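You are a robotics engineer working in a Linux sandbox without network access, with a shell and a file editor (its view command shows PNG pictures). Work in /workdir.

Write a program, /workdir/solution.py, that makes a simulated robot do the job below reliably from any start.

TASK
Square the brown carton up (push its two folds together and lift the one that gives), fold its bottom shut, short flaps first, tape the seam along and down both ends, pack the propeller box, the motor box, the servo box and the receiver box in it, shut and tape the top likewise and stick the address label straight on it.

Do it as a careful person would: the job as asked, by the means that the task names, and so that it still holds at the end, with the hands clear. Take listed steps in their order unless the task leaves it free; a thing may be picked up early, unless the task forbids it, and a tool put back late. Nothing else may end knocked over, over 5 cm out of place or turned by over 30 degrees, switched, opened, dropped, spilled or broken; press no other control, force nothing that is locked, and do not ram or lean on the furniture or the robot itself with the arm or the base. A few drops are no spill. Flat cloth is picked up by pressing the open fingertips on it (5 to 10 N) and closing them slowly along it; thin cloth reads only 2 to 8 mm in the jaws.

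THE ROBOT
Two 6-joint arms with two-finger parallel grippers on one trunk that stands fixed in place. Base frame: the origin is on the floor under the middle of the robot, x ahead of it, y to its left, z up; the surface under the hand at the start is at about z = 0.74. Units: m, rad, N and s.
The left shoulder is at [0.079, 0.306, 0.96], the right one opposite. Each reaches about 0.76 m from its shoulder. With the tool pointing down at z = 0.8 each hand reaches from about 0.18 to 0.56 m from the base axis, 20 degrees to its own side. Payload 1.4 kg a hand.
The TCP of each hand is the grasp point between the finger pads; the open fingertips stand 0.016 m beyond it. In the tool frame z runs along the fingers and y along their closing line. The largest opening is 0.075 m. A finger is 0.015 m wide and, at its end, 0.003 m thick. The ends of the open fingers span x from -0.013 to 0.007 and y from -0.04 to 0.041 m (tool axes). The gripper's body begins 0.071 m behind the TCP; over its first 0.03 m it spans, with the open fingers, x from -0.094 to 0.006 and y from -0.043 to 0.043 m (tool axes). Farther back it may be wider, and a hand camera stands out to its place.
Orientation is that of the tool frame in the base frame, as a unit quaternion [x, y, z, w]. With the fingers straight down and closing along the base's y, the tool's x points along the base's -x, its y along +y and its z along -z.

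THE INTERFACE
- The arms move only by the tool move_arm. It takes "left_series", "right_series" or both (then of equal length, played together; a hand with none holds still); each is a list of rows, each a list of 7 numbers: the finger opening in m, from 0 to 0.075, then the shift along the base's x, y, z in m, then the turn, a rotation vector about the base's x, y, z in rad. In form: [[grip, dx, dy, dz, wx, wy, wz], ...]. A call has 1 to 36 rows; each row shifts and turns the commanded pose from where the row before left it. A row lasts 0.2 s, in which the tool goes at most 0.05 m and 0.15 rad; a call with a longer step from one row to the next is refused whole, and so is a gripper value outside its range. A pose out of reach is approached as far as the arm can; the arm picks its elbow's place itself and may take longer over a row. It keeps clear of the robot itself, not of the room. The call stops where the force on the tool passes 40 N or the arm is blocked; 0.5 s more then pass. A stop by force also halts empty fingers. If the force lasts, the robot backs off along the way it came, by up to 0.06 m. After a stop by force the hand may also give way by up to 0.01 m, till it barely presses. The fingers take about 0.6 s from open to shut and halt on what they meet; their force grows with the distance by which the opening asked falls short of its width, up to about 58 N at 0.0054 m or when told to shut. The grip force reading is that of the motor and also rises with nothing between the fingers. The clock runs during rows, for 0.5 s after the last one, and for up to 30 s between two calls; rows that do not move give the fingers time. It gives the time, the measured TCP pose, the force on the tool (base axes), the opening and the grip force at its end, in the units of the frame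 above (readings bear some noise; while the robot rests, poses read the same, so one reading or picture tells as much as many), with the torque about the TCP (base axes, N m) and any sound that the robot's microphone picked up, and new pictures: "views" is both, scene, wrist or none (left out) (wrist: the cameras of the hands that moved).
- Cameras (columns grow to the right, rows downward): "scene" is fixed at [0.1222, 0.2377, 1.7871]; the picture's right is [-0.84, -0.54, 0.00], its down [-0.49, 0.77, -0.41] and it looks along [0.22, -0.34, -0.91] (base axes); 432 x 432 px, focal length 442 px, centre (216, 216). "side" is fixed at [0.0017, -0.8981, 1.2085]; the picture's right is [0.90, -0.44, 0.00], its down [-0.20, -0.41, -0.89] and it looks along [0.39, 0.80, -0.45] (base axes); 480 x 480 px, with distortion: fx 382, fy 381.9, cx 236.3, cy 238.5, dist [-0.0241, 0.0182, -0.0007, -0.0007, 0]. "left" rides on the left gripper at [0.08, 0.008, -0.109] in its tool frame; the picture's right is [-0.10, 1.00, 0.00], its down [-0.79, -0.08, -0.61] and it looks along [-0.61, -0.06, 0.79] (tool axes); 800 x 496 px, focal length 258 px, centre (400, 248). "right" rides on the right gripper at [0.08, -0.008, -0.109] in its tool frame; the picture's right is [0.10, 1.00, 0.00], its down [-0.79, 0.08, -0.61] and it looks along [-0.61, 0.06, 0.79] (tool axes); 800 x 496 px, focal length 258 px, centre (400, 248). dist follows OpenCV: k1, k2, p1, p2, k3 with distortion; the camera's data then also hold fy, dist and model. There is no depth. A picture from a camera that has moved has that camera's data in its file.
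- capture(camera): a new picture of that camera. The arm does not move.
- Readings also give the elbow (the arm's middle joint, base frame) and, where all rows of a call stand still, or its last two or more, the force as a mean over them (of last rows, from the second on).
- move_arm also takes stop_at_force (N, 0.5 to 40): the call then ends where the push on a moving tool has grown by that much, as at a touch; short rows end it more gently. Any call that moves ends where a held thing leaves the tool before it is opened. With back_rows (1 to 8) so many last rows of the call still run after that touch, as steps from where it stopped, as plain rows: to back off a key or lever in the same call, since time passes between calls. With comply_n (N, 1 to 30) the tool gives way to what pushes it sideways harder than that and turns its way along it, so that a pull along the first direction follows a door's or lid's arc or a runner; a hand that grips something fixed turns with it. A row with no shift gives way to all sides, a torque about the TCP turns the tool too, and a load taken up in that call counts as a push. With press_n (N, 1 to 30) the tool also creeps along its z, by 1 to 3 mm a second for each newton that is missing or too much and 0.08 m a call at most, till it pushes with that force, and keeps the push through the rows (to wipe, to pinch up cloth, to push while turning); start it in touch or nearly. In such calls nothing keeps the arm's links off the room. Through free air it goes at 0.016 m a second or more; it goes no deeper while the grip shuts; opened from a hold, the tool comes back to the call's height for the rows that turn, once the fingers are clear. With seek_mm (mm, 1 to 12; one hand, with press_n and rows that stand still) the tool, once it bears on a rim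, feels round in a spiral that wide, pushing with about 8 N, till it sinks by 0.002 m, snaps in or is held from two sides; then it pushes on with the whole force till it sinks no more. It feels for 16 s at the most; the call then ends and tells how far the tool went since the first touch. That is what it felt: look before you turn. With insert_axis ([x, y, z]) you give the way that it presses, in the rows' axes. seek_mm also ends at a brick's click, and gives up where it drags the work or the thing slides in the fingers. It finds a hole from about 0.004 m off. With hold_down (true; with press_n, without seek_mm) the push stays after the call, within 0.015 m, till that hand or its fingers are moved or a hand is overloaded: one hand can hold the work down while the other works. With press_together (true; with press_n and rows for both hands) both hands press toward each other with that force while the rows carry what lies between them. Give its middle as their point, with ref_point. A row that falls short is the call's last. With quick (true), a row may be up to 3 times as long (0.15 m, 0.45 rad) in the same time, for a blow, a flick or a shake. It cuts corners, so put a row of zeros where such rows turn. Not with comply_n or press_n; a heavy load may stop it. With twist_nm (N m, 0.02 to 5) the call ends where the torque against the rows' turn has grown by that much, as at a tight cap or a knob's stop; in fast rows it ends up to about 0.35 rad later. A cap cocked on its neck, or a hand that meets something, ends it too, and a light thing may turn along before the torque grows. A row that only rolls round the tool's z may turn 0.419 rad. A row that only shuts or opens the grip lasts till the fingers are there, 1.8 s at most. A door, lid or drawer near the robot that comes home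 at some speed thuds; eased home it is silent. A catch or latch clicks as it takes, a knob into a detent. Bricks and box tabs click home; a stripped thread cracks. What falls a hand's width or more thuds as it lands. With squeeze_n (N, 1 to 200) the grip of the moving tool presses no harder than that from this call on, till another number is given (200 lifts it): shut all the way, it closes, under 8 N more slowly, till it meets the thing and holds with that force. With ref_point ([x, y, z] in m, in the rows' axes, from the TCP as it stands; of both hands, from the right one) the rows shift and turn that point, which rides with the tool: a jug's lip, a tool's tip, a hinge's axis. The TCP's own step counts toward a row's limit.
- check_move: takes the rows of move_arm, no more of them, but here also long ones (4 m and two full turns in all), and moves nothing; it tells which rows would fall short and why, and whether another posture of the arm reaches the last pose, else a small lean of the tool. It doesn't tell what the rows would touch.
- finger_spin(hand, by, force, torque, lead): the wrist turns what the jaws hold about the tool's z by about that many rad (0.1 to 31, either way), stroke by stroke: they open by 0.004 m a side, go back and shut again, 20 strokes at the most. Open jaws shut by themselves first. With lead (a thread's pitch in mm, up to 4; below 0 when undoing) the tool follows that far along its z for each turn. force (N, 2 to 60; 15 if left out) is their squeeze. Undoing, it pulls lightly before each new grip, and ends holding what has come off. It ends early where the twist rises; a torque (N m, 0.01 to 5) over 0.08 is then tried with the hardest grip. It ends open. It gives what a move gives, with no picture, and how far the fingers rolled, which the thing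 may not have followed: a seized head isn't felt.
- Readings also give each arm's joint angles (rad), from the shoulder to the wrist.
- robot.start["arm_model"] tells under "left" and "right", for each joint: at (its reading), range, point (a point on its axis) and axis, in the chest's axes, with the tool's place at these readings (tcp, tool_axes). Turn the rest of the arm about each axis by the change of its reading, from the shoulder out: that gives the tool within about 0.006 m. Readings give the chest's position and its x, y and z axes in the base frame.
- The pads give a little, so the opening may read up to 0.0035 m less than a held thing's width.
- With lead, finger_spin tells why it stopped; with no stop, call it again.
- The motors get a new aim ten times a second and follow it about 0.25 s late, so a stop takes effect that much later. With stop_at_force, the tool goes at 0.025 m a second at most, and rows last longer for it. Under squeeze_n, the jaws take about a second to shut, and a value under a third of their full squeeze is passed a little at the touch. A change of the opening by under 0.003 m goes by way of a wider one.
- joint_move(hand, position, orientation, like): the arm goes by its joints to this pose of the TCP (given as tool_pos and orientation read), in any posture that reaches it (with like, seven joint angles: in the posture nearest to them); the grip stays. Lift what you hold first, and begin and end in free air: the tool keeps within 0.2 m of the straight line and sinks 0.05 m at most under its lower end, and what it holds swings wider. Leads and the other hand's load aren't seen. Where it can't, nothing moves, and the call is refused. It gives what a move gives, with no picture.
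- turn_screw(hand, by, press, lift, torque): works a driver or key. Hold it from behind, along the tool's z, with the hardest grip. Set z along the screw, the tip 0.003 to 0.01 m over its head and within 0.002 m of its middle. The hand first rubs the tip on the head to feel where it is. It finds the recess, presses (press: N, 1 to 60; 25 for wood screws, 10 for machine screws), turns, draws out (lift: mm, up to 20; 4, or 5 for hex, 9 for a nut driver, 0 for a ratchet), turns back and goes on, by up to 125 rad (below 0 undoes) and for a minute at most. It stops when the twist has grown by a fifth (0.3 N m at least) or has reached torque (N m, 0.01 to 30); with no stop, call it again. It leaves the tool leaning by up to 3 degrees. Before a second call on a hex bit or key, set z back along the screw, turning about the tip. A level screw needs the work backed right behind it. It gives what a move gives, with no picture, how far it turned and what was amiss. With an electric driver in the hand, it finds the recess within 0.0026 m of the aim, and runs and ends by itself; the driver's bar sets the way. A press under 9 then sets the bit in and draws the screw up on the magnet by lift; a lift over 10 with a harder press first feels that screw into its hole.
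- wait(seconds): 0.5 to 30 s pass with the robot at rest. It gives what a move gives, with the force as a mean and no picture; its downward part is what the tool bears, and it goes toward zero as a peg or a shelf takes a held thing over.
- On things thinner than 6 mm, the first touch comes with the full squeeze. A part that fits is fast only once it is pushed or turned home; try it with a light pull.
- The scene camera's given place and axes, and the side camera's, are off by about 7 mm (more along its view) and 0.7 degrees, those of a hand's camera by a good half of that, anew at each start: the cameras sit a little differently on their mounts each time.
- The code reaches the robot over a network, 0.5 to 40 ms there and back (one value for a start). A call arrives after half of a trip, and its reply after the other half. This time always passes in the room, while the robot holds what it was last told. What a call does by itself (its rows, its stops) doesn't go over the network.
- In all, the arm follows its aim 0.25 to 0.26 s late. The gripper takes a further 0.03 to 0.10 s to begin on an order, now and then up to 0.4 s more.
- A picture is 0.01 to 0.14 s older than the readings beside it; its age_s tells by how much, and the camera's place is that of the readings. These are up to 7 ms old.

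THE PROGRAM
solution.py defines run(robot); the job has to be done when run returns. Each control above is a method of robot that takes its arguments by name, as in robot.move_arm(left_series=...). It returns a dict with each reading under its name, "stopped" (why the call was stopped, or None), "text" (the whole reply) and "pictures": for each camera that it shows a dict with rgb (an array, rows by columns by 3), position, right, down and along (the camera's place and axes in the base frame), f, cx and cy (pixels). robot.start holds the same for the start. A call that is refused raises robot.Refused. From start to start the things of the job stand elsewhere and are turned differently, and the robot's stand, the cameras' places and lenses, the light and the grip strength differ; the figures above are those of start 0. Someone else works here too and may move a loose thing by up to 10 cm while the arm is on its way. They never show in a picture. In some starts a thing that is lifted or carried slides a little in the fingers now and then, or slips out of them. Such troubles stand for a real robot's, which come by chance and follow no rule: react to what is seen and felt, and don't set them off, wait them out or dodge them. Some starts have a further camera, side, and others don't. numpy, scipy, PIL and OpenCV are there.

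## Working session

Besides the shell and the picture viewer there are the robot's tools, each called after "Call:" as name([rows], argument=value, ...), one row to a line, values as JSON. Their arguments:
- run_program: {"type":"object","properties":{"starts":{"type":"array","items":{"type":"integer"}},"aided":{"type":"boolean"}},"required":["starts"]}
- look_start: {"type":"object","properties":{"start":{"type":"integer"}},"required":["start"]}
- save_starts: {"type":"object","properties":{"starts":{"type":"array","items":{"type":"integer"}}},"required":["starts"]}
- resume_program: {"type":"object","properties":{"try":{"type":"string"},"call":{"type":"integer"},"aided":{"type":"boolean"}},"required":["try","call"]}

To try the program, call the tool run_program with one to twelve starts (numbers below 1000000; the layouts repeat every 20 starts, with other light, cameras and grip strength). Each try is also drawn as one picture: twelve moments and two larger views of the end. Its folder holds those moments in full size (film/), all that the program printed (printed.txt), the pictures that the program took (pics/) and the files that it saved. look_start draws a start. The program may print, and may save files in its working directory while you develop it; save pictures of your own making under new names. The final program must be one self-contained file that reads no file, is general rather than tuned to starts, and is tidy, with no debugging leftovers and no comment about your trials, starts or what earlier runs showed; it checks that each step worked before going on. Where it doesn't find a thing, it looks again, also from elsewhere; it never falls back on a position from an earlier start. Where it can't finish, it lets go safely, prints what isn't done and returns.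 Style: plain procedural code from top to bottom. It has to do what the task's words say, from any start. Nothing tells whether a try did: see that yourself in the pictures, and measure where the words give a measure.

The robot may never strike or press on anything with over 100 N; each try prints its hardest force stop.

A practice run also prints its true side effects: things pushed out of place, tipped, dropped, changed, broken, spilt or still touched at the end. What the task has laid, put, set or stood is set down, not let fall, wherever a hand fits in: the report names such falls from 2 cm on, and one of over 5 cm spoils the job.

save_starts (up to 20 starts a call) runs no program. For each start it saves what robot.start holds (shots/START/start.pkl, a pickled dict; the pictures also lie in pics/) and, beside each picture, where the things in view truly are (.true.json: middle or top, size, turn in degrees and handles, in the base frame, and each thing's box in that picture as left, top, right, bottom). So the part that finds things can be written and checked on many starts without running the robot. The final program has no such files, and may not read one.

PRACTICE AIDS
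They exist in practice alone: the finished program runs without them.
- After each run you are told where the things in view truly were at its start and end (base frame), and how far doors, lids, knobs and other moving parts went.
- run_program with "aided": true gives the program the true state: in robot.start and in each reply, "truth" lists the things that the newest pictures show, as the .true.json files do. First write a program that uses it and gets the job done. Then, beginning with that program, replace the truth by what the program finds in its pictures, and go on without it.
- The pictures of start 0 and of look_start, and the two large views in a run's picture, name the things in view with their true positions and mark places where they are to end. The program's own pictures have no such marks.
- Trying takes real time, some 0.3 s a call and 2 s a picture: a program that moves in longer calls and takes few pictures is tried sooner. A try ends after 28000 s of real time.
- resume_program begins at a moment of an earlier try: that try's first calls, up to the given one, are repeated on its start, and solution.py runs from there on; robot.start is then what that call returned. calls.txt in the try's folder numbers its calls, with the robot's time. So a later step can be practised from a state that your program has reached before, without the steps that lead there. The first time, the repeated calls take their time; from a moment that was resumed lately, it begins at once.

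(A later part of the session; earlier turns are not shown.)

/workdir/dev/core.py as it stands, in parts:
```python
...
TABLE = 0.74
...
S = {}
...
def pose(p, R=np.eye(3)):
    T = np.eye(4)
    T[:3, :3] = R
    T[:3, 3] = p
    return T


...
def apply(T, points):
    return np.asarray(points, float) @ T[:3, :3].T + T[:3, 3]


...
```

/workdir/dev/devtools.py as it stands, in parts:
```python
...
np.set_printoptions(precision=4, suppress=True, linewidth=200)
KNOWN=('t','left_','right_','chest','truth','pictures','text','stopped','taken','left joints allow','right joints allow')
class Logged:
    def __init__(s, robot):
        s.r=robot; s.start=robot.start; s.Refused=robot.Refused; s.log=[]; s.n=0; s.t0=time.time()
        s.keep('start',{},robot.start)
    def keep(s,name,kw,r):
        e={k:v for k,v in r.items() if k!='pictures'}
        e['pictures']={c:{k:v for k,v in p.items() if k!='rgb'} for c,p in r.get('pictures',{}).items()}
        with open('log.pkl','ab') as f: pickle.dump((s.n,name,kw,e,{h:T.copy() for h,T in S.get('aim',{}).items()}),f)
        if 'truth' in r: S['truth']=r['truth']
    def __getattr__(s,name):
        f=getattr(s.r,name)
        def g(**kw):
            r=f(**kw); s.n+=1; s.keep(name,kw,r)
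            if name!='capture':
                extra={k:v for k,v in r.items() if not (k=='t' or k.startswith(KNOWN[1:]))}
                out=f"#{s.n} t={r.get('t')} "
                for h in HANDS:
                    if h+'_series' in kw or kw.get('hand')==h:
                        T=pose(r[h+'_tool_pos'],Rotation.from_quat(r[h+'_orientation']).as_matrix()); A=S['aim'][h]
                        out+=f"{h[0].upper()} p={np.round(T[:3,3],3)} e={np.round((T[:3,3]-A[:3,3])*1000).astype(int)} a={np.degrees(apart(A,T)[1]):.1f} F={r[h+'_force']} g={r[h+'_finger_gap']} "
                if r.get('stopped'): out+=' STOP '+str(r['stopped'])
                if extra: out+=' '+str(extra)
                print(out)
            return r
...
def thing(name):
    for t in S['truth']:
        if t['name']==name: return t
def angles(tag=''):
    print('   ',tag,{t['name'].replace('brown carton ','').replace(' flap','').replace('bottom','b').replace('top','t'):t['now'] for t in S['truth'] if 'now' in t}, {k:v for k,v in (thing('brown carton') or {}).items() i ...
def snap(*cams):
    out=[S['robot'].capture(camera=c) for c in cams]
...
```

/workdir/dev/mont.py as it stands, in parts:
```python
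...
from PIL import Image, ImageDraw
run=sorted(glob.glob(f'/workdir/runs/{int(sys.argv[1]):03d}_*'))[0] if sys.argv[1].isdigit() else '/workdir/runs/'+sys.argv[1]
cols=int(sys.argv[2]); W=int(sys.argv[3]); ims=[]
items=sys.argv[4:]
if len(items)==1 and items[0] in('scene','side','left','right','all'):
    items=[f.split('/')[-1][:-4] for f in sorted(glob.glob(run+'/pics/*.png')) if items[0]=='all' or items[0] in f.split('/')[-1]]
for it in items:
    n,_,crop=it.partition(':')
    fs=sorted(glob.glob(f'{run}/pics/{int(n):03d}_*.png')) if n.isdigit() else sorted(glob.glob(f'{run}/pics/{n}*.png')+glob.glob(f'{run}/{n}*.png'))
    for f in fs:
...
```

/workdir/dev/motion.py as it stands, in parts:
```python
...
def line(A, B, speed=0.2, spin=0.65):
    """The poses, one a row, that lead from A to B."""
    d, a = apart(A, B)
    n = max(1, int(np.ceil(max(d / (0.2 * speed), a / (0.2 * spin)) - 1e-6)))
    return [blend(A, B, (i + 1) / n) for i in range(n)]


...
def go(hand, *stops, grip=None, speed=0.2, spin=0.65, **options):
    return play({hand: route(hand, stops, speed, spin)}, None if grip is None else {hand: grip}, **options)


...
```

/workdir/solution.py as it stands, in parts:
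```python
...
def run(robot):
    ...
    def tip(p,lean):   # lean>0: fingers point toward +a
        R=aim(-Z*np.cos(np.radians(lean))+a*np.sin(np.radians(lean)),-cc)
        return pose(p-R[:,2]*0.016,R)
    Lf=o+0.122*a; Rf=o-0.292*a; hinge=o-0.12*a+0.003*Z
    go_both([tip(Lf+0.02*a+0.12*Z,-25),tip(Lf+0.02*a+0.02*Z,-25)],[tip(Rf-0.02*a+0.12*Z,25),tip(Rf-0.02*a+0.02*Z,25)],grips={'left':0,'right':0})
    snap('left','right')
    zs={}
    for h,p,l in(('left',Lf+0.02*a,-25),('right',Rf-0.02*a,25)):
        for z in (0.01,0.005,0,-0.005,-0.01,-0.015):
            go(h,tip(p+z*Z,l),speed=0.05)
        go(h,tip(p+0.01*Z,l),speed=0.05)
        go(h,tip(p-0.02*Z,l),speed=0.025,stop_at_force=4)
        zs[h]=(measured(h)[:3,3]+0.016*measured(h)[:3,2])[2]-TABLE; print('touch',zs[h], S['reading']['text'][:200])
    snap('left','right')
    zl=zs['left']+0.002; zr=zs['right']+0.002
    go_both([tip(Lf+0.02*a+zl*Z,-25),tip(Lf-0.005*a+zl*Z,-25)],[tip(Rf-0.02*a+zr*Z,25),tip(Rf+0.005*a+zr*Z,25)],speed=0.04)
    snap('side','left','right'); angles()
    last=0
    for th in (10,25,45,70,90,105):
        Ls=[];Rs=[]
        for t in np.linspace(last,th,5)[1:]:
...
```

Call:
run_program(starts=[7], aided=true)

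```text
start 7: the program ran to its end; ended at 38 s after 42 calls; force stops 1, the hardest at 41 N; side effects: parcel motor is still touched; picture: runs/004_start7/film.png
truly, at the start (base frame, m): brown carton middle [0.351, -0.088, 0.742], turned -103.0 degrees; propeller box middle [0.527, -0.215, 0.757], turned -105.0 degrees; brown carton inside top [0.307, -0.079, 0.828], turned -103.0 degrees; motor box middle [0.418, 0.087, 0.76], turned 64.0 degrees; servo box middle [0.278, 0.229, 0.758], turned 13.0 degrees; receiver box middle [0.435, 0.237, 0.753], turned 56.0 degrees; address label middle [0.531, 0.143, 0.815], turned -103.0 degrees; brown carton left bottom flap middle [0.271, -0.034, 0.749], turned to 0.0 degrees (shut 90.0, open 0.0); brown carton front bottom flap middle [0.259, -0.068, 0.742], turned to 0.0 degrees (shut 90.0, open 0.0); brown carton left wall middle [0.359, -0.054, 0.749], turned to 2.0 degrees (shut 90.0, open 0.0); brown carton back bottom flap middle [0.222, -0.234, 0.752], turned to 0.0 degrees (shut 90.0, open 0.0); brown carton back wall middle [0.314, -0.254, 0.752], turned to 178.0 degrees (shut 90.0, open 0.0); brown carton left top flap middle [0.446, -0.074, 0.749], turned to 0.0 degrees (shut 90.0, open 0.0); label feeder middle [0.557, 0.137, 0.777], turned -103.0 degrees; brown carton front top flap middle [0.443, -0.109, 0.742], turned to 0.0 degrees (shut 90.0, open 0.0); brown carton back top flap middle [0.405, -0.275, 0.752], turned to 0.0 degrees (shut 90.0, open 0.0)
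truly, at the end (base frame, m): brown carton middle [0.352, -0.086, 0.742], turned -103.0 degrees; propeller box middle [0.527, -0.215, 0.757], turned -105.0 degrees; brown carton inside top [0.308, -0.076, 0.828], turned -103.0 degrees; motor box middle [0.423, 0.094, 0.76], turned 64.0 degrees; servo box middle [0.278, 0.229, 0.758], turned 13.0 degrees; receiver box middle [0.435, 0.237, 0.753], turned 56.0 degrees; address label middle [0.531, 0.143, 0.815], turned -103.0 degrees; brown carton left wall middle [0.359, -0.051, 0.749], turned to 2.0 degrees (shut 90.0, open 0.0); brown carton left top flap middle [0.447, -0.071, 0.749], turned to 0.0 degrees (shut 90.0, open 0.0); brown carton left bottom flap middle [0.272, -0.032, 0.749], turned to 0.0 degrees (shut 90.0, open 0.0); brown carton front top flap middle [0.443, -0.106, 0.742], turned to 0.0 degrees (shut 90.0, open 0.0); brown carton back wall middle [0.315, -0.251, 0.752], turned to 178.0 degrees (shut 90.0, open 0.0); brown carton front bottom flap middle [0.26, -0.065, 0.742], turned to 0.0 degrees (shut 90.0, open 0.0); brown carton back top flap middle [0.406, -0.272, 0.752], turned to 0.0 degrees (shut 90.0, open 0.0); brown carton back bottom flap middle [0.223, -0.231, 0.752], turned to 0.0 degrees (shut 90.0, open 0.0); label feeder middle [0.557, 0.137, 0.777], turned -103.0 degrees
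truly, parts that move: brown carton left bottom flap turns from 90 (shut) to 0 (open) degrees: 0 at the start, 0 to 0 on the way, 0 at the end; brown carton front bottom flap turns from 90 (shut) to 0 (open) degrees: 0 at the start, 0 to 0 on the way, 0 at the end; brown carton left wall turns from 90 (shut) to 0 (open) degrees: 2 at the start, 2 to 2 on the way, 2 at the end; brown carton back bottom flap turns from 90 (shut) to 0 (open) degrees: 0 at the start, 0 to 0 on the way, 0 at the end; brown carton back wall turns from 90 (shut) to 0 (open) degrees: 178 at the start, 178 to 178 on the way, 178 at the end; brown carton left top flap turns from 90 (shut) to 0 (open) degrees: 0 at the start, 0 to 0 on the way, 0 at the end; brown carton front top flap turns from 90 (shut) to 0 (open) degrees: 0 at the start, 0 to 0 on the way, 0 at the end; brown carton back top flap turns from 90 (shut) to 0 (open) degrees: 0 at the start, 0 to 0 on the way, 0 at the end
nt b': 0.0, 'front t': 0.0} {'centre': [0.352, -0.086, 0.742], 'yaw': -103.0, 'tilt': 0}
#30 t=24.5 L p=[0.379 0.036 0.777] e=[0 0 1] a=1.0 F=[0.0, -0.7, 1.1] g=0.0001 R p=[ 0.295 -0.335  0.873] e=[ 0 -6 -2] a=1.9 F=[0.5, -1.6, -0.9] g=0.0  {'stops so far': '1, the hardest at 41 N'}
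    pics 31 ('side',)
    45 {'left wall': 2.0, 'left t': 0.0, 'left b': 0.0, 'right wall': 2.0, 'back wall': 178.0, 'front t': 0.0, 'front b': 0.0, 'right b': -0.0, 'back t': 0.0} {'centre': [0.352, -0.086, 0.742], 'yaw': -103.0, 'tilt': 0}
#32 t=26.6 L p=[0.379 0.036 0.775] e=[-1  0  0] a=1.1 F=[-0.4, -0.5, 1.4] g=0.0001 R p=[ 0.304 -0.276  0.909] e=[-4 -4 -2] a=1.5 F=[1.7, -1.2, -1.0] g=0.0  {'stops so far': '1, the hardest at 41 N'}
    pics 33 ('side',)
    70 {'left wall': 2.0, 'left t': 0.0, 'left b': 0.0, 'back wall': 178.0, 'front t': 0.0, 'right wall': 2.0, 'front b': 0.0, 'back b': 0.0, 'right b': -0.0} {'centre': [0.352, -0.086, 0.742], 'yaw': -103.0, 'tilt': 0}
#34 t=28.8 L p=[0.38  0.038 0.774] e=[0 1 0] a=1.1 F=[-1.7, -0.2, 0.5] g=0.0001 R p=[ 0.319 -0.222  0.918] e=[-2 -4 -3] a=1.6 F=[2.0, -3.0, -0.6] g=0.0  {'stops so far': '1, the hardest at 41 N'}
    pics 35 ('side',)
    90 {'left wall': 2.0, 'left t': 0.0, 'left b': 0.0, 'front t': 0.0, 'front b': 0.0, 'back wall': 178.0, 'right wall': 2.0, 'back b': 0.0, 'back t': 0.0} {'centre': [0.352, -0.086, 0.742], 'yaw': -103.0, 'tilt': 0}
#36 t=30.5 L p=[0.379 0.037 0.776] e=[-1 -1  3] a=0.4 F=[0.1, -0.8, 3.2] g=0.0001 R p=[ 0.33  -0.18   0.918] e=[-1 -3  2] a=0.7 F=[2.2, -1.1, 0.1] g=0.0  {'stops so far': '1, the hardest at 41 N'}
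    pics 37 ('side',)
    105 {'left wall': 2.0, 'left t': 0.0, 'left b': 0.0, 'front t': 0.0, 'front b': 0.0, 'back wall': 178.0, 'right wall': 2.0, 'back t': 0.0} {'centre': [0.352, -0.086, 0.742], 'yaw': -103.0, 'tilt': 0}
#38 t=32.7 R p=[ 0.314 -0.258  0.914] e=[ 2 -4 -2] a=1.6 F=[-1.7, 1.7, 0.2] g=0.0  {'stops so far': '1, the hardest at 41 N'}
    pics 40 ('side', 'scene')
    free {'left wall': 2.0, 'left t': 0.0, 'left b': 0.0, 'front t': 0.0, 'back wall': 178.0, 'front b': 0.0, 'right wall': 2.0, 'back t': 0.0, 'back b': 0.0} {'centre': [0.352, -0.086, 0.742], 'yaw': -103.0, 'tilt': 0}
#41 t=38.3  {'stops so far': '1, the hardest at 41 N'}
    pics 42 ('side',)
    later {'left wall': 2.0, 'left t': 0.0, 'left b': 0.0, 'front t': 0.0, 'back wall': 178.0, 'front b': 0.0, 'right wall': 2.0, 'back t': 0.0, 'back b': 0.0} {'centre': [0.352, -0.086, 0.742], 'yaw': -103.0, 'tilt': 0}
```

```bash
cd /workdir; grep '^#\|touch' runs/004_start7/printed.txt | head -22 | cut -c1-330; ls runs/004_start7/pics/*.png | xargs -n1 basename | tr '\n' ' '; python3 dev/mont.py 4 2 700 2 3 21 22 | tail -1
```

```text
#1 t=3.1 L p=[0.38  0.058 0.781] e=[-5  1  6] a=2.3 F=[-1.6, 0.8, 6.6] g=0.0001 R p=[ 0.277 -0.397  0.775] e=[-3  2  1] a=1.0 F=[-0.5, -0.4, 1.7] g=0.0 
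#4 t=4.0 L p=[0.378 0.057 0.778] e=[-7  0 14] a=2.4 F=[-4.2, 2.8, 21.6] g=0.0001 
#5 t=4.7 L p=[0.378 0.057 0.777] e=[-7  0 17] a=2.5 F=[-7.9, 3.7, 28.6] g=0.0001 
#6 t=5.4 L p=[0.376 0.057 0.773] e=[-8  0 18] a=2.8 F=[-7.5, 6.3, 32.7] g=0.0001 
#7 t=6.2 L p=[0.374 0.058 0.771] e=[-10   1  21] a=3.1 F=[-9.2, 5.7, 37.2] g=0.0001 
#8 t=6.8 L p=[0.376 0.052 0.777] e=[-9 -5 33] a=3.8 F=[-0.2, 0.4, 6.8] g=0.0001  STOP stopped in row 1 (left hand): the force on the tool passed its limit at 41 N (the readings are from after the stop); the commanded pose is now the measured one {'stops so far': '1, the hardest at 41 N'}
#9 t=8.2 L p=[0.366 0.044 0.765] e=[-19 -13  25] a=8.7 F=[-2.6, 0.6, 34.5] g=0.0001  {'stops so far': '1, the hardest at 41 N'}
#10 t=9.5 L p=[0.373 0.045 0.772] e=[-11 -12   8] a=5.4 F=[1.9, -5.0, 8.4] g=0.0001  {'stops so far': '1, the hardest at 41 N'}
#11 t=10.5 L p=[0.373 0.043 0.774] e=[-12 -14  40] a=6.2 F=[-0.3, 0.0, 3.5] g=0.0001  STOP stopped in row 2 (left hand): the force on the tool changed by as much as was asked; the commanded pose now lies on the row's line, as far along as the tool got {'stops so far': '1, the hardest at 41 N'}
touch 0.020772853603770236 t: 10.5
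#12 t=11.2 R p=[ 0.278 -0.397  0.766] e=[-2  1  2] a=0.7 F=[-0.2, 0.5, 0.9] g=0.0  {'stops so far': '1, the hardest at 41 N'}
#13 t=12.0 R p=[ 0.277 -0.396  0.762] e=[-2  2  2] a=0.7 F=[-1.5, 0.8, 5.5] g=0.0  {'stops so far': '1, the hardest at 41 N'}
#14 t=12.7 R p=[ 0.278 -0.394  0.758] e=[-2  5  3] a=1.2 F=[-1.8, 3.5, 5.0] g=0.0  {'stops so far': '1, the hardest at 41 N'}
#15 t=13.4 R p=[ 0.278 -0.393  0.756] e=[-1  5  6] a=1.2 F=[-1.6, 0.1, 13.5] g=0.0  {'stops so far': '1, the hardest at 41 N'}
#16 t=14.2 R p=[ 0.281 -0.389  0.754] e=[ 1 10  9] a=3.0 F=[0.1, 2.6, 10.5] g=0.0  {'stops so far': '1, the hardest at 41 N'}
#17 t=14.9 R p=[ 0.28  -0.388  0.751] e=[ 1 10 12] a=3.2 F=[-2.5, -0.1, 28.7] g=0.0  {'stops so far': '1, the hardest at 41 N'}
#18 t=16.0 R p=[ 0.281 -0.397  0.761] e=[ 2  1 -4] a=0.7 F=[0.2, -1.1, -1.8] g=0.0  {'stops so far': '1, the hardest at 41 N'}
#19 t=17.3 R p=[ 0.279 -0.395  0.757] e=[ 0  3 23] a=0.7 F=[1.2, -1.2, -1.9] g=0.0  STOP stopped in row 4 (right hand): the force on the tool changed by as much as was asked; the commanded pose now lies on the row's line, as far along as the tool got {'stops so far': '1, the hardest at 41 N'}
touch 0.00274901008599171 t: 17.3
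#22 t=19.4 L p=[0.38  0.032 0.78 ] e=[ 1 -1  3] a=0.8 F=[-3.3, 1.4, 0.3] g=0.0001 R p=[ 0.282 -0.377  0.759] e=[-3 -2  0] a=1.0 F=[1.5, -1.4, -1.3] g=0.0  {'stops so far': '1, the hardest at 41 N'}
#26 t=20.8 L p=[0.379 0.035 0.777] e=[0 1 0] a=0.9 F=[-2.5, -0.2, 1.4] g=0.0001 R p=[ 0.285 -0.374  0.788] e=[-1 -4 -2] a=2.0 F=[0.4, 1.0, -1.5] g=0.0  {'stops so far': '1, the hardest at 41 N'}
#28 t=22.2 L p=[0.377 0.035 0.776] e=[-2  1  0] a=1.2 F=[1.2, -1.7, 0.1] g=0.0001 R p=[ 0.288 -0.364  0.827] e=[-1 -5 -3] a=2.2 F=[0.6, 0.5, -1.4] g=0.0  {'stops so far': '1, the hardest at 41 N'}
000_left.png 000_right.png 000_scene.png 000_side.png 002_left.png 003_right.png 023_left.png 024_right.png 026_side.png 027_left.png 028_right.png 030_side.png 033_side.png 035_side.png 037_side.png 040_side.png 042_side.png 044_side.png 045_scene.png 048_side.png (1400, 434)
```

```bash
cd /workdir; python3 - <<'EOF'
s=open('dev/devtools.py').read()
s=s.replace("KNOWN=('t',","KNOWN=('t','stops so far',")
s=s.replace("if r.get('stopped'): out+=' STOP '+str(r['stopped'])","if r.get('stopped'): out+=' STOP '+str(r['stopped']).replace('the force on the tool ','').replace('stopped in ','').split(';')[0][:90]")
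s=s.replace("        if 'truth' in r: S['truth']=r['truth']","""        if 'truth' in r: S['truth']=r['truth']
        for c,p in r.get('pictures',{}).items(): cv2.imwrite(f'p{s.n:03d}_{c}.png',p['rgb'][...,::-1],[cv2.IMWRITE_PNG_COMPRESSION,1])""")
s=s.replace("s.r=robot;","s.r=robot; s.out=open('log.txt','w',buffering=1); import sys; s.std=sys.stdout; sys.stdout=s.out;")
s=s.replace("""def angles(tag=''):
    print('   ',tag,{t['name'].replace('brown carton ','').replace(' flap','').replace('bottom','b').replace('top','t'):t['now'] for t in S['truth'] if 'now' in t}, {k:v for k,v in (thing('brown carton') or {}).items() if k in('centre','yaw','tilt')})""",
"""def angles(tag=''):
    if 'truth' not in S: return
    print('   ',tag,' '.join(sorted(''.join(w[0] for w in t['name'].split()[2:4]).upper()+'=%d'%t['now'] for t in S['truth'] if 'now' in t)), [v for k,v in (thing('brown carton') or {}).items() if k in('centre','yaw','tilt')])""")
open('dev/devtools.py','w').write(s)
s=open('dev/mont.py').read()
s=s.replace("glob.glob(run+'/pics/*.png')","glob.glob(run+'/p[0-9]*.png')").replace("{run}/pics/{int(n):03d}_*.png","{run}/p{int(n):03d}_*.png")
s=s.replace("run=sorted(glob.glob(f'/workdir/runs/{int(sys.argv[1]):03d}_*'))[0] if sys.argv[1].isdigit() else '/workdir/runs/'+sys.argv[1]","run=sorted(glob.glob(f'/workdir/runs/{int(sys.argv[1]):03d}_*'))[0] if sys.argv[1].isdigit() else sorted(glob.glob('/workdir/runs/*'))[-1]")
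s=s.replace("if len(items)==1 and items[0] in('scene','side','left','right','all'):\n    items=[f.split('/')[-1][:-4] for","if len(items)==1 and items[0].split(':')[0] in('scene','side','left','right','all'):\n    cam,_,cr=items[0].partition(':')\n    items=[f.split('/')[-1][:-4]+':'+cr for").replace("if items[0]=='all' or items[0] in f.split('/')[-1]]","if (cam=='all' or cam in f.split('/')[-1]) and 'p000' not in f]")
open('dev/mont.py','w').write(s)
s=open('solution.py').read()
s=s.replace("""        for z in (0.01,0.005,0,-0.005,-0.01,-0.015):
            go(h,tip(p+z*Z,l),speed=0.05)
        go(h,tip(p+0.01*Z,l),speed=0.05)
""","").replace(", S['reading']['text'][:200]","")
open('solution.py','w').write(s)
EOF
```

```text
(no output)
```

Call:
run_program(starts=[9], aided=true)

```text
start 9: the program ran to its end; ended at 28 s after 28 calls; force stops 0; side effects: parcel label feed is still touched; picture: runs/005_start9/film.png
truly, at the start (base frame, m): brown carton middle [0.351, -0.138, 0.742], turned -103.0 degrees; propeller box middle [0.527, -0.265, 0.757], turned -105.0 degrees; brown carton inside top [0.307, -0.129, 0.828], turned -103.0 degrees; motor box middle [0.307, 0.159, 0.76], turned -92.0 degrees; servo box middle [0.42, 0.175, 0.758], turned 164.0 degrees; receiver box middle [0.417, 0.083, 0.753], turned -35.0 degrees; address label middle [0.531, 0.093, 0.815], turned -103.0 degrees; brown carton back wall middle [0.314, -0.304, 0.752], turned to 178.0 degrees (shut 90.0, open 0.0); brown carton back bottom flap middle [0.222, -0.284, 0.752], turned to 0.0 degrees (shut 90.0, open 0.0); brown carton back top flap middle [0.405, -0.325, 0.752], turned to 0.0 degrees (shut 90.0, open 0.0); brown carton right wall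 middle [0.306, -0.339, 0.745], turned to 2.0 degrees (shut 90.0, open 0.0); brown carton left wall middle [0.359, -0.104, 0.749], turned to 2.0 degrees (shut 90.0, open 0.0); brown carton front bottom flap middle [0.259, -0.118, 0.742], turned to 0.0 degrees (shut 90.0, open 0.0); brown carton front top flap middle [0.443, -0.159, 0.742], turned to 0.0 degrees (shut 90.0, open 0.0); brown carton right bottom flap middle [0.218, -0.319, 0.745], turned to -0.0 degrees (shut 90.0, open 0.0); brown carton right top flap middle [0.394, -0.358, 0.745], turned to -0.0 degrees (shut 90.0, open 0.0)
truly, at the end (base frame, m): brown carton middle [0.354, -0.122, 0.742], turned -102.0 degrees; propeller box middle [0.527, -0.265, 0.757], turned -105.0 degrees; brown carton inside top [0.31, -0.113, 0.828], turned -102.0 degrees; motor box middle [0.307, 0.159, 0.76], turned -92.0 degrees; servo box middle [0.42, 0.175, 0.758], turned 164.0 degrees; receiver box middle [0.417, 0.083, 0.753], turned -35.0 degrees; address label middle [0.531, 0.093, 0.815], turned -103.0 degrees; brown carton left wall middle [0.361, -0.088, 0.749], turned to 2.0 degrees (shut 90.0, open 0.0); brown carton left top flap middle [0.449, -0.106, 0.749], turned to 0.0 degrees (shut 90.0, open 0.0); brown carton left bottom flap middle [0.273, -0.07, 0.749], turned to 0.0 degrees (shut 90.0, open 0.0); brown carton front top flap middle [0.446, -0.141, 0.742], turned to 0.0 degrees (shut 90.0, open 0.0); brown carton front bottom flap middle [0.262, -0.104, 0.742], turned to 0.0 degrees (shut 90.0, open 0.0); brown carton back wall middle [0.32, -0.289, 0.752], turned to 178.0 degrees (shut 90.0, open 0.0); brown carton right wall middle [0.313, -0.323, 0.745], turned to 2.0 degrees (shut 90.0, open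 0.0); brown carton back top flap middle [0.412, -0.308, 0.752], turned to 0.0 degrees (shut 90.0, open 0.0); brown carton back bottom flap middle [0.228, -0.27, 0.752], turned to 0.0 degrees (shut 90.0, open 0.0)
truly, parts that move: brown carton back wall turns from 90 (shut) to 0 (open) degrees: 178 at the start, 178 to 178 on the way, 178 at the end; brown carton back bottom flap turns from 90 (shut) to 0 (open) degrees: 0 at the start, 0 to 0 on the way, 0 at the end; brown carton back top flap turns from 90 (shut) to 0 (open) degrees: 0 at the start, 0 to 0 on the way, 0 at the end; brown carton right wall turns from 90 (shut) to 0 (open) degrees: 2 at the start, 2 to 2 on the way, 2 at the end; brown carton left wall turns from 90 (shut) to 0 (open) degrees: 2 at the start, 2 to 2 on the way, 2 at the end; brown carton front bottom flap turns from 90 (shut) to 0 (open) degrees: 0 at the start, 0 to 0 on the way, 0 at the end; brown carton front top flap turns from 90 (shut) to 0 (open) degrees: 0 at the start, 0 to 0 on the way, 0 at the end; brown carton right bottom flap turns from 90 (shut) to 0 (open) degrees: -0 at the start, -0 to -0 on the way, -0 at the end
```

```bash
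cd /workdir; cat $(ls -d runs/* | tail -1)/log.txt; python3 dev/mont.py L 3 480 side
```

```text
#1 t=3.7 L p=[0.381 0.012 0.778] e=[-4  5  3] a=1.2 F=[-0.9, 0.3, 2.1] g=0.0 R p=[ 0.275 -0.447  0.778] e=[-4  2  4] a=1.7 F=[-0.2, 0.5, 1.6] g=0.0 
    pics 3 ('left', 'right')
#4 t=5.0 L p=[0.386 0.009 0.777] e=[ 1  2 42] a=0.8 F=[-3.7, 1.5, 0.5] g=0.0  STOP row 3 (left hand): changed by as much as was asked
touch 0.02215124898145493
#5 t=7.0 R p=[ 0.277 -0.449  0.753] e=[-2  0 19] a=1.5 F=[-1.7, -0.6, 1.1] g=0.0  STOP row 7 (right hand): changed by as much as was asked
touch -0.001171000323755278
    pics 7 ('left', 'right')
#8 t=8.7 L p=[ 0.38  -0.018  0.779] e=[ 1 -1  1] a=1.2 F=[-3.5, 2.0, 1.0] g=0.0 R p=[ 0.283 -0.43   0.754] e=[-2 -6 -1] a=1.8 F=[0.6, -4.6, 2.1] g=0.0 
    pics 11 ('side', 'left', 'right')
     BB=0 BW=178 LB=0 LT=0 LW=2 RB=0 RT=0 RW=2 [[0.352, -0.129, 0.742], -102.0, 0]
#12 t=10.4 L p=[ 0.376 -0.015  0.775] e=[-3  2 -3] a=1.0 F=[3.1, -1.1, -1.2] g=0.0 R p=[ 0.286 -0.422  0.783] e=[ 0 -2 -3] a=1.2 F=[0.2, 0.1, -0.6] g=0.0 
    pics 13 ('side',)
    10 BW=178 FT=0 LB=0 LT=0 LW=2 RB=0 RT=0 RW=2 [[0.354, -0.122, 0.742], -102.0, 0]
#14 t=11.8 L p=[ 0.377 -0.015  0.774] e=[-2  1 -4] a=1.2 F=[2.9, -2.5, -2.1] g=0.0 R p=[ 0.288 -0.412  0.82 ] e=[-1 -2 -6] a=1.2 F=[0.6, 0.0, -1.7] g=0.0 
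    pics 15 ('side',)
    25 BW=178 FB=0 FT=0 LB=0 LT=0 LW=2 RB=0 RT=0 RW=2 [[0.354, -0.122, 0.742], -102.0, 0]
#16 t=14.1 L p=[ 0.376 -0.014  0.773] e=[-3  1 -4] a=1.3 F=[3.7, -1.9, -2.2] g=0.0 R p=[ 0.296 -0.382  0.866] e=[ 1 -3 -4] a=1.2 F=[0.2, 0.5, -2.0] g=0.0 
    pics 17 ('side',)
    45 BW=178 FB=0 FT=0 LB=0 LT=0 LW=2 RB=0 RT=0 RW=2 [[0.354, -0.122, 0.742], -102.0, 0]
#18 t=16.3 L p=[ 0.379 -0.014  0.776] e=[-1  0  0] a=1.2 F=[0.2, -0.4, 0.4] g=0.0 R p=[ 0.306 -0.324  0.905] e=[-3 -2 -2] a=0.9 F=[2.2, -2.5, 0.5] g=0.0 
    pics 19 ('side',)
    70 BB=0 BT=0 BW=178 FB=0 FT=0 LB=0 LT=0 LW=2 RW=2 [[0.354, -0.122, 0.742], -102.0, 0]
#20 t=18.5 L p=[ 0.379 -0.013  0.775] e=[-1  0  0] a=1.1 F=[-1.4, 0.3, 1.1] g=0.0 R p=[ 0.319 -0.27   0.913] e=[-2 -2 -4] a=0.9 F=[1.7, -2.7, -0.9] g=0.0 
    pics 21 ('side',)
    90 BB=0 BT=0 BW=178 FB=0 FT=0 LB=0 LT=0 LW=2 RW=2 [[0.354, -0.122, 0.742], -102.0, 0]
#22 t=19.9 L p=[ 0.378 -0.014  0.776] e=[-2 -1  2] a=0.5 F=[-3.9, 0.1, 3.5] g=0.0 R p=[ 0.328 -0.23   0.908] e=[-2 -3 -4] a=1.0 F=[1.8, -1.6, -0.5] g=0.0 
    pics 23 ('side',)
    105 BB=0 BT=0 BW=178 FB=0 FT=0 LB=0 LT=0 LW=2 RW=2 [[0.354, -0.122, 0.742], -102.0, 0]
#24 t=22.1 R p=[ 0.316 -0.304  0.91 ] e=[ 3  0 -1] a=1.2 F=[-0.7, 1.7, 0.7] g=0.0 
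    pics 26 ('side', 'scene')
    free BB=0 BT=0 BW=178 FB=0 FT=0 LB=0 LT=0 LW=2 RW=2 [[0.354, -0.122, 0.742], -102.0, 0]
#27 t=27.7 
    pics 28 ('side',)
    later BB=0 BT=0 BW=178 FB=0 FT=0 LB=0 LT=0 LW=2 RW=2 [[0.354, -0.122, 0.742], -102.0, 0]
(1440, 1440)
```

View /workdir/tmp/m.png

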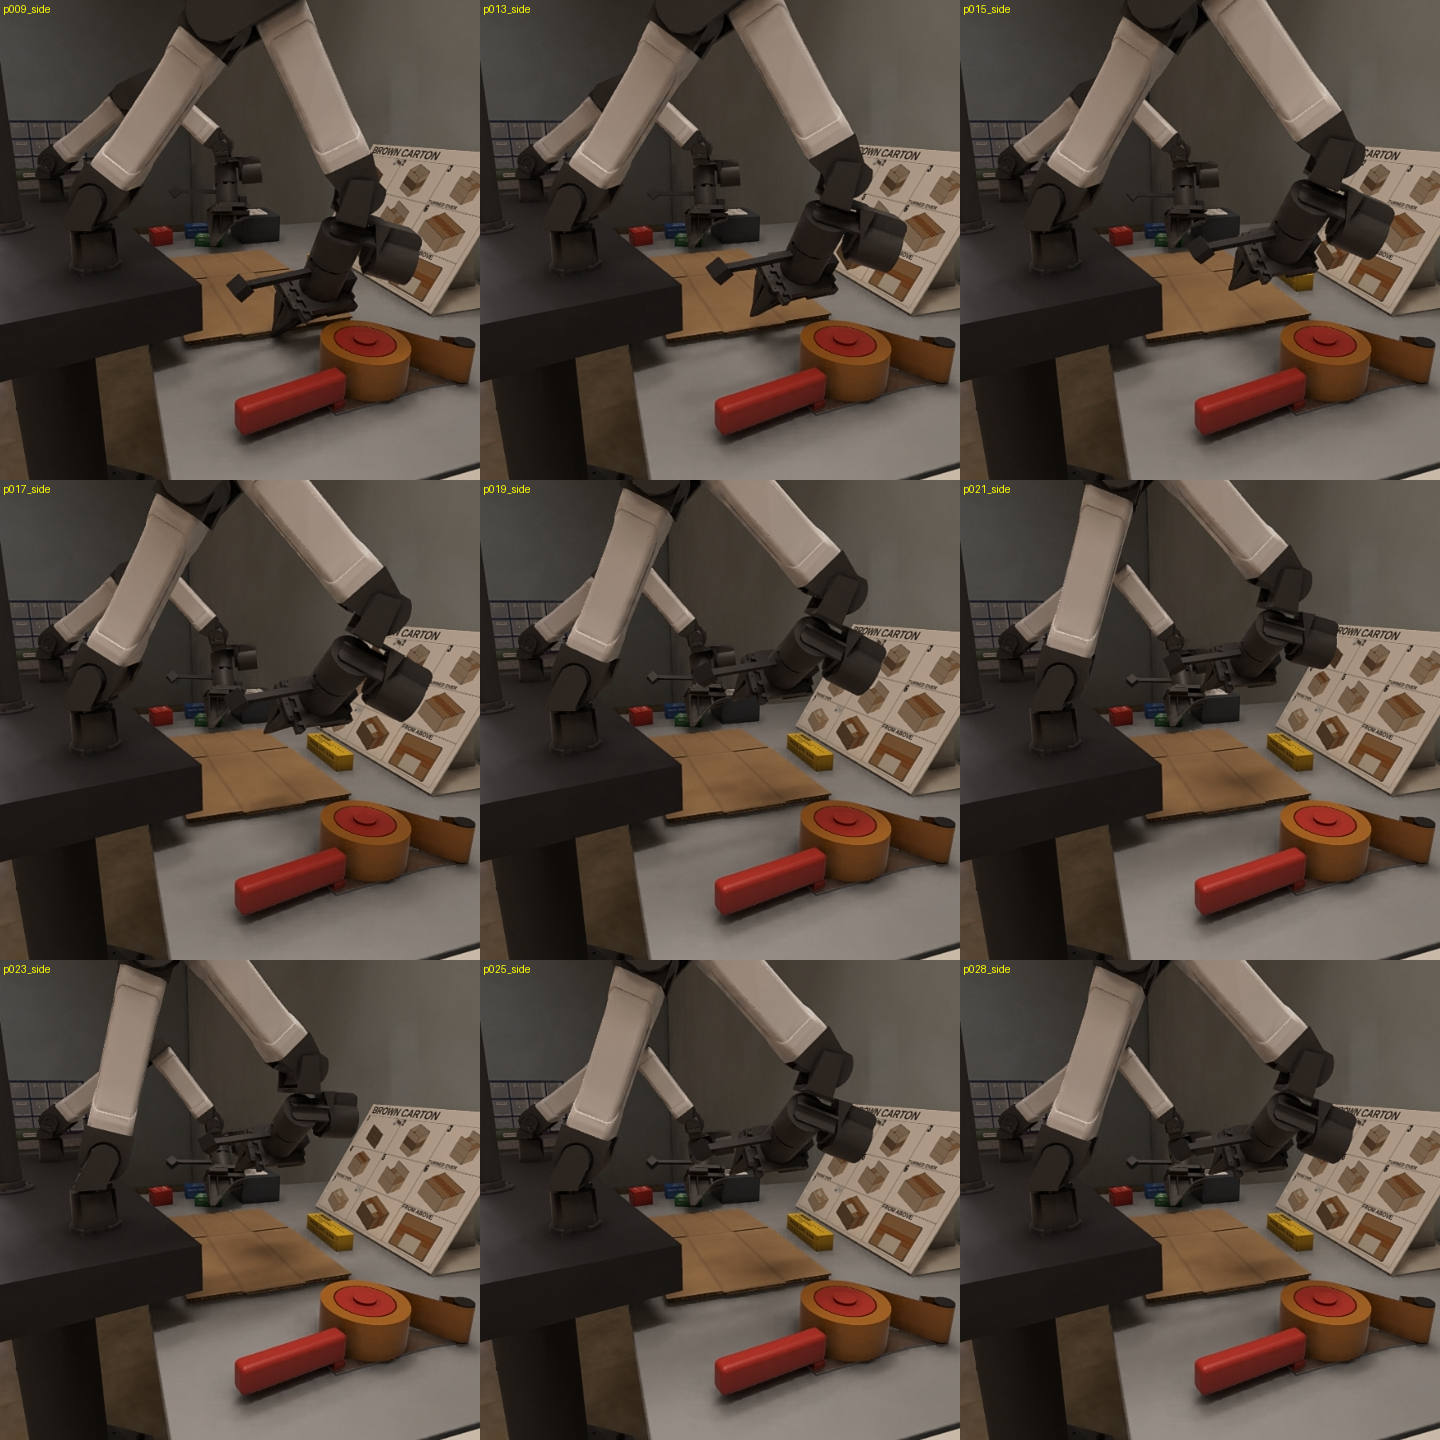

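```bash
cd /workdir; cat > dev/cam.py <<'EOF'
from core import *


def view_of(picture):
    """A picture with its camera's pose as a matrix."""
    R = np.column_stack([picture["right"], picture["down"], picture["along"]])
    u, _, vt = np.linalg.svd(R)
    return dict(rgb=picture["rgb"], T=pose(picture["position"], u @ vt), f=picture["f"], fy=picture.get("fy", picture["f"]),
                c=np.array([picture["cx"], picture["cy"]]) - 0.5, dist=picture.get("dist"))


def project(view, points, T=None):
    T = view["T"] if T is None else T
    p = (np.asarray(points, float) - T[:3, 3]) @ T[:3, :3]
    n = p[..., :2] / np.maximum(p[..., 2:], 0.005)
    if view["dist"] is not None:
        r2 = np.minimum((n ** 2).sum(-1, keepdims=True), 2)
        n = n * (1 + view["dist"][0] * r2 + view["dist"][1] * r2 * r2)
    return n * [view["f"], view["fy"]] + view["c"]


def on_plane(view, pixels, height):
    n = (np.asarray(pixels, float) - view["c"]) / [view["f"], view["fy"]]
    rays = np.concatenate([n, np.ones(n.shape[:-1] + (1,))], -1) @ view["T"][:3, :3].T
    return view["T"][:3, 3] + rays * ((height - view["T"][2, 3]) / np.minimum(rays[..., 2:], -1e-3))


def sample(image, pixels):
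    p = np.asarray(pixels, np.float32)
    flat = p.reshape(-1, p.shape[-2], 2) if p.ndim > 2 else p[None]
    out = cv2.remap(image, flat[..., 0], flat[..., 1], cv2.INTER_LINEAR, borderMode=cv2.BORDER_REPLICATE)
    return out.reshape(p.shape[:-1] + image.shape[2:])
EOF
cat > dev/data.py <<'EOF'
import pickle,glob,json
from cam import *
np.set_printoptions(precision=4, suppress=True, linewidth=200)
def rundir(n): return sorted(glob.glob(f'/workdir/runs/{n:03d}_*'))[0] if n else sorted(glob.glob('/workdir/runs/*'))[-1]
def loadlog(n):
    d=rundir(n) if not isinstance(n,str) else n; out=[]
    with open(d+'/log.pkl','rb') as f:
        while True:
            try: out.append(pickle.load(f))
            except EOFError: break
    return d,out
def views(n,cams=None):
    """(call, camera, view, last reading, truth)"""
    d,L=loadlog(n); last=None; truth=None
    for k,name,kw,e,aims in L:
        if 't' in e: last=e
        truth=e.get('truth',truth)
        for c,p in e['pictures'].items():
            if cams and c not in cams: continue
            im=cv2.imread(f'{d}/p{k:03d}_{c}.png')
            if im is None: continue
            yield k,c,view_of(dict(p,rgb=im[...,::-1].copy())),last,truth
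def shot(i):
    d=pickle.load(open(f'/workdir/shots/{i}/start.pkl','rb')); T={}
    for f in glob.glob(f'/workdir/shots/{i}/pics/*.true.json'):
        for t in json.load(open(f))['things']: T[t['name']]=t
    return d,T
def tool(r,h): return pose(r[h+'_tool_pos'],Rotation.from_quat(r[h+'_orientation']).as_matrix())
def draw(img,view,segs,col=(0,255,0),s=1,T=None):
    for a,b in segs:
        P=np.linspace(a,b,8); TT=view['T'] if T is None else T
        ok=((P-TT[:3,3])@TT[:3,2])>0.01
        p=(project(view,P,T)+0.5)*s-0.5
        for i in range(7):
            if ok[i] and ok[i+1] and abs(p[i:i+2]).max()<1e4: cv2.line(img,tuple((p[i]*16).astype(int)),tuple((p[i+1]*16).astype(int)),col,1,cv2.LINE_AA,4)
def big(view,s): return np.ascontiguousarray(cv2.resize(view['rgb'],None,fx=s,fy=s,interpolation=cv2.INTER_CUBIC))
def save(img,name='m'): cv2.imwrite(f'/workdir/tmp/{name}.png',img[...,::-1])
def tile(ims,cols,w):
    ims=[cv2.resize(i,(w,int(i.shape[0]*w/i.shape[1])),interpolation=cv2.INTER_AREA) for i in ims]; rows=[]
    for k in range(0,len(ims),cols):
        r=ims[k:k+cols]; h=max(i.shape[0] for i in r); R=np.zeros((h,w*cols,3),np.uint8)
        for j,i in enumerate(r): R[:i.shape[0],j*w:(j+1)*w]=i
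        rows.append(R)
    return np.vstack(rows)
def boxsegs(lo,hi,T=np.eye(4)):
    c=apply(T,[[ (lo,hi)[i][0],(lo,hi)[j][1],(lo,hi)[k][2]] for i in(0,1) for j in(0,1) for k in(0,1)])
    return [(c[a],c[b]) for a in range(8) for b in range(a) if bin(a^b).count('1')==1]
EOF
cat > dev/t_cal0.py <<'EOF'
from data import *
# draw the true flat carton with the reported camera poses
def flatsegs(c):
    yaw=np.radians(c['yaw']); a=-np.array([np.cos(yaw),np.sin(yaw),0]); cc=np.cross(a,Z); o=np.array(c['centre']); o[2]=TABLE
    P=lambda u,v,z:o+u*a+v*cc+z*Z
    s=[]
    for v in(-0.1355,-0.0505,0.0505,0.1355):
        s+=[(P(0.12,v,0.007),P(-0.05,v,0.0135)),(P(-0.05,v,0.0135),P(-0.29,v,0.0135))]
    for u,z in((0.12,0.007),(-0.05,0.0135),(-0.29,0.0135)): s.append((P(u,-0.1355,z),P(u,0.1355,z)))
    return s
ims=[]
for k,c,v,r,t in views(5,('left','right')):
    if k>7: break
    img=big(v,1); draw(img,v,flatsegs([x for x in t if x['name']=='brown carton'][0])); ims.append(img[::-1,::-1])
save(tile(ims,2,800))
EOF
cd dev; python3 t_cal0.py
```

```text
(no output)
```

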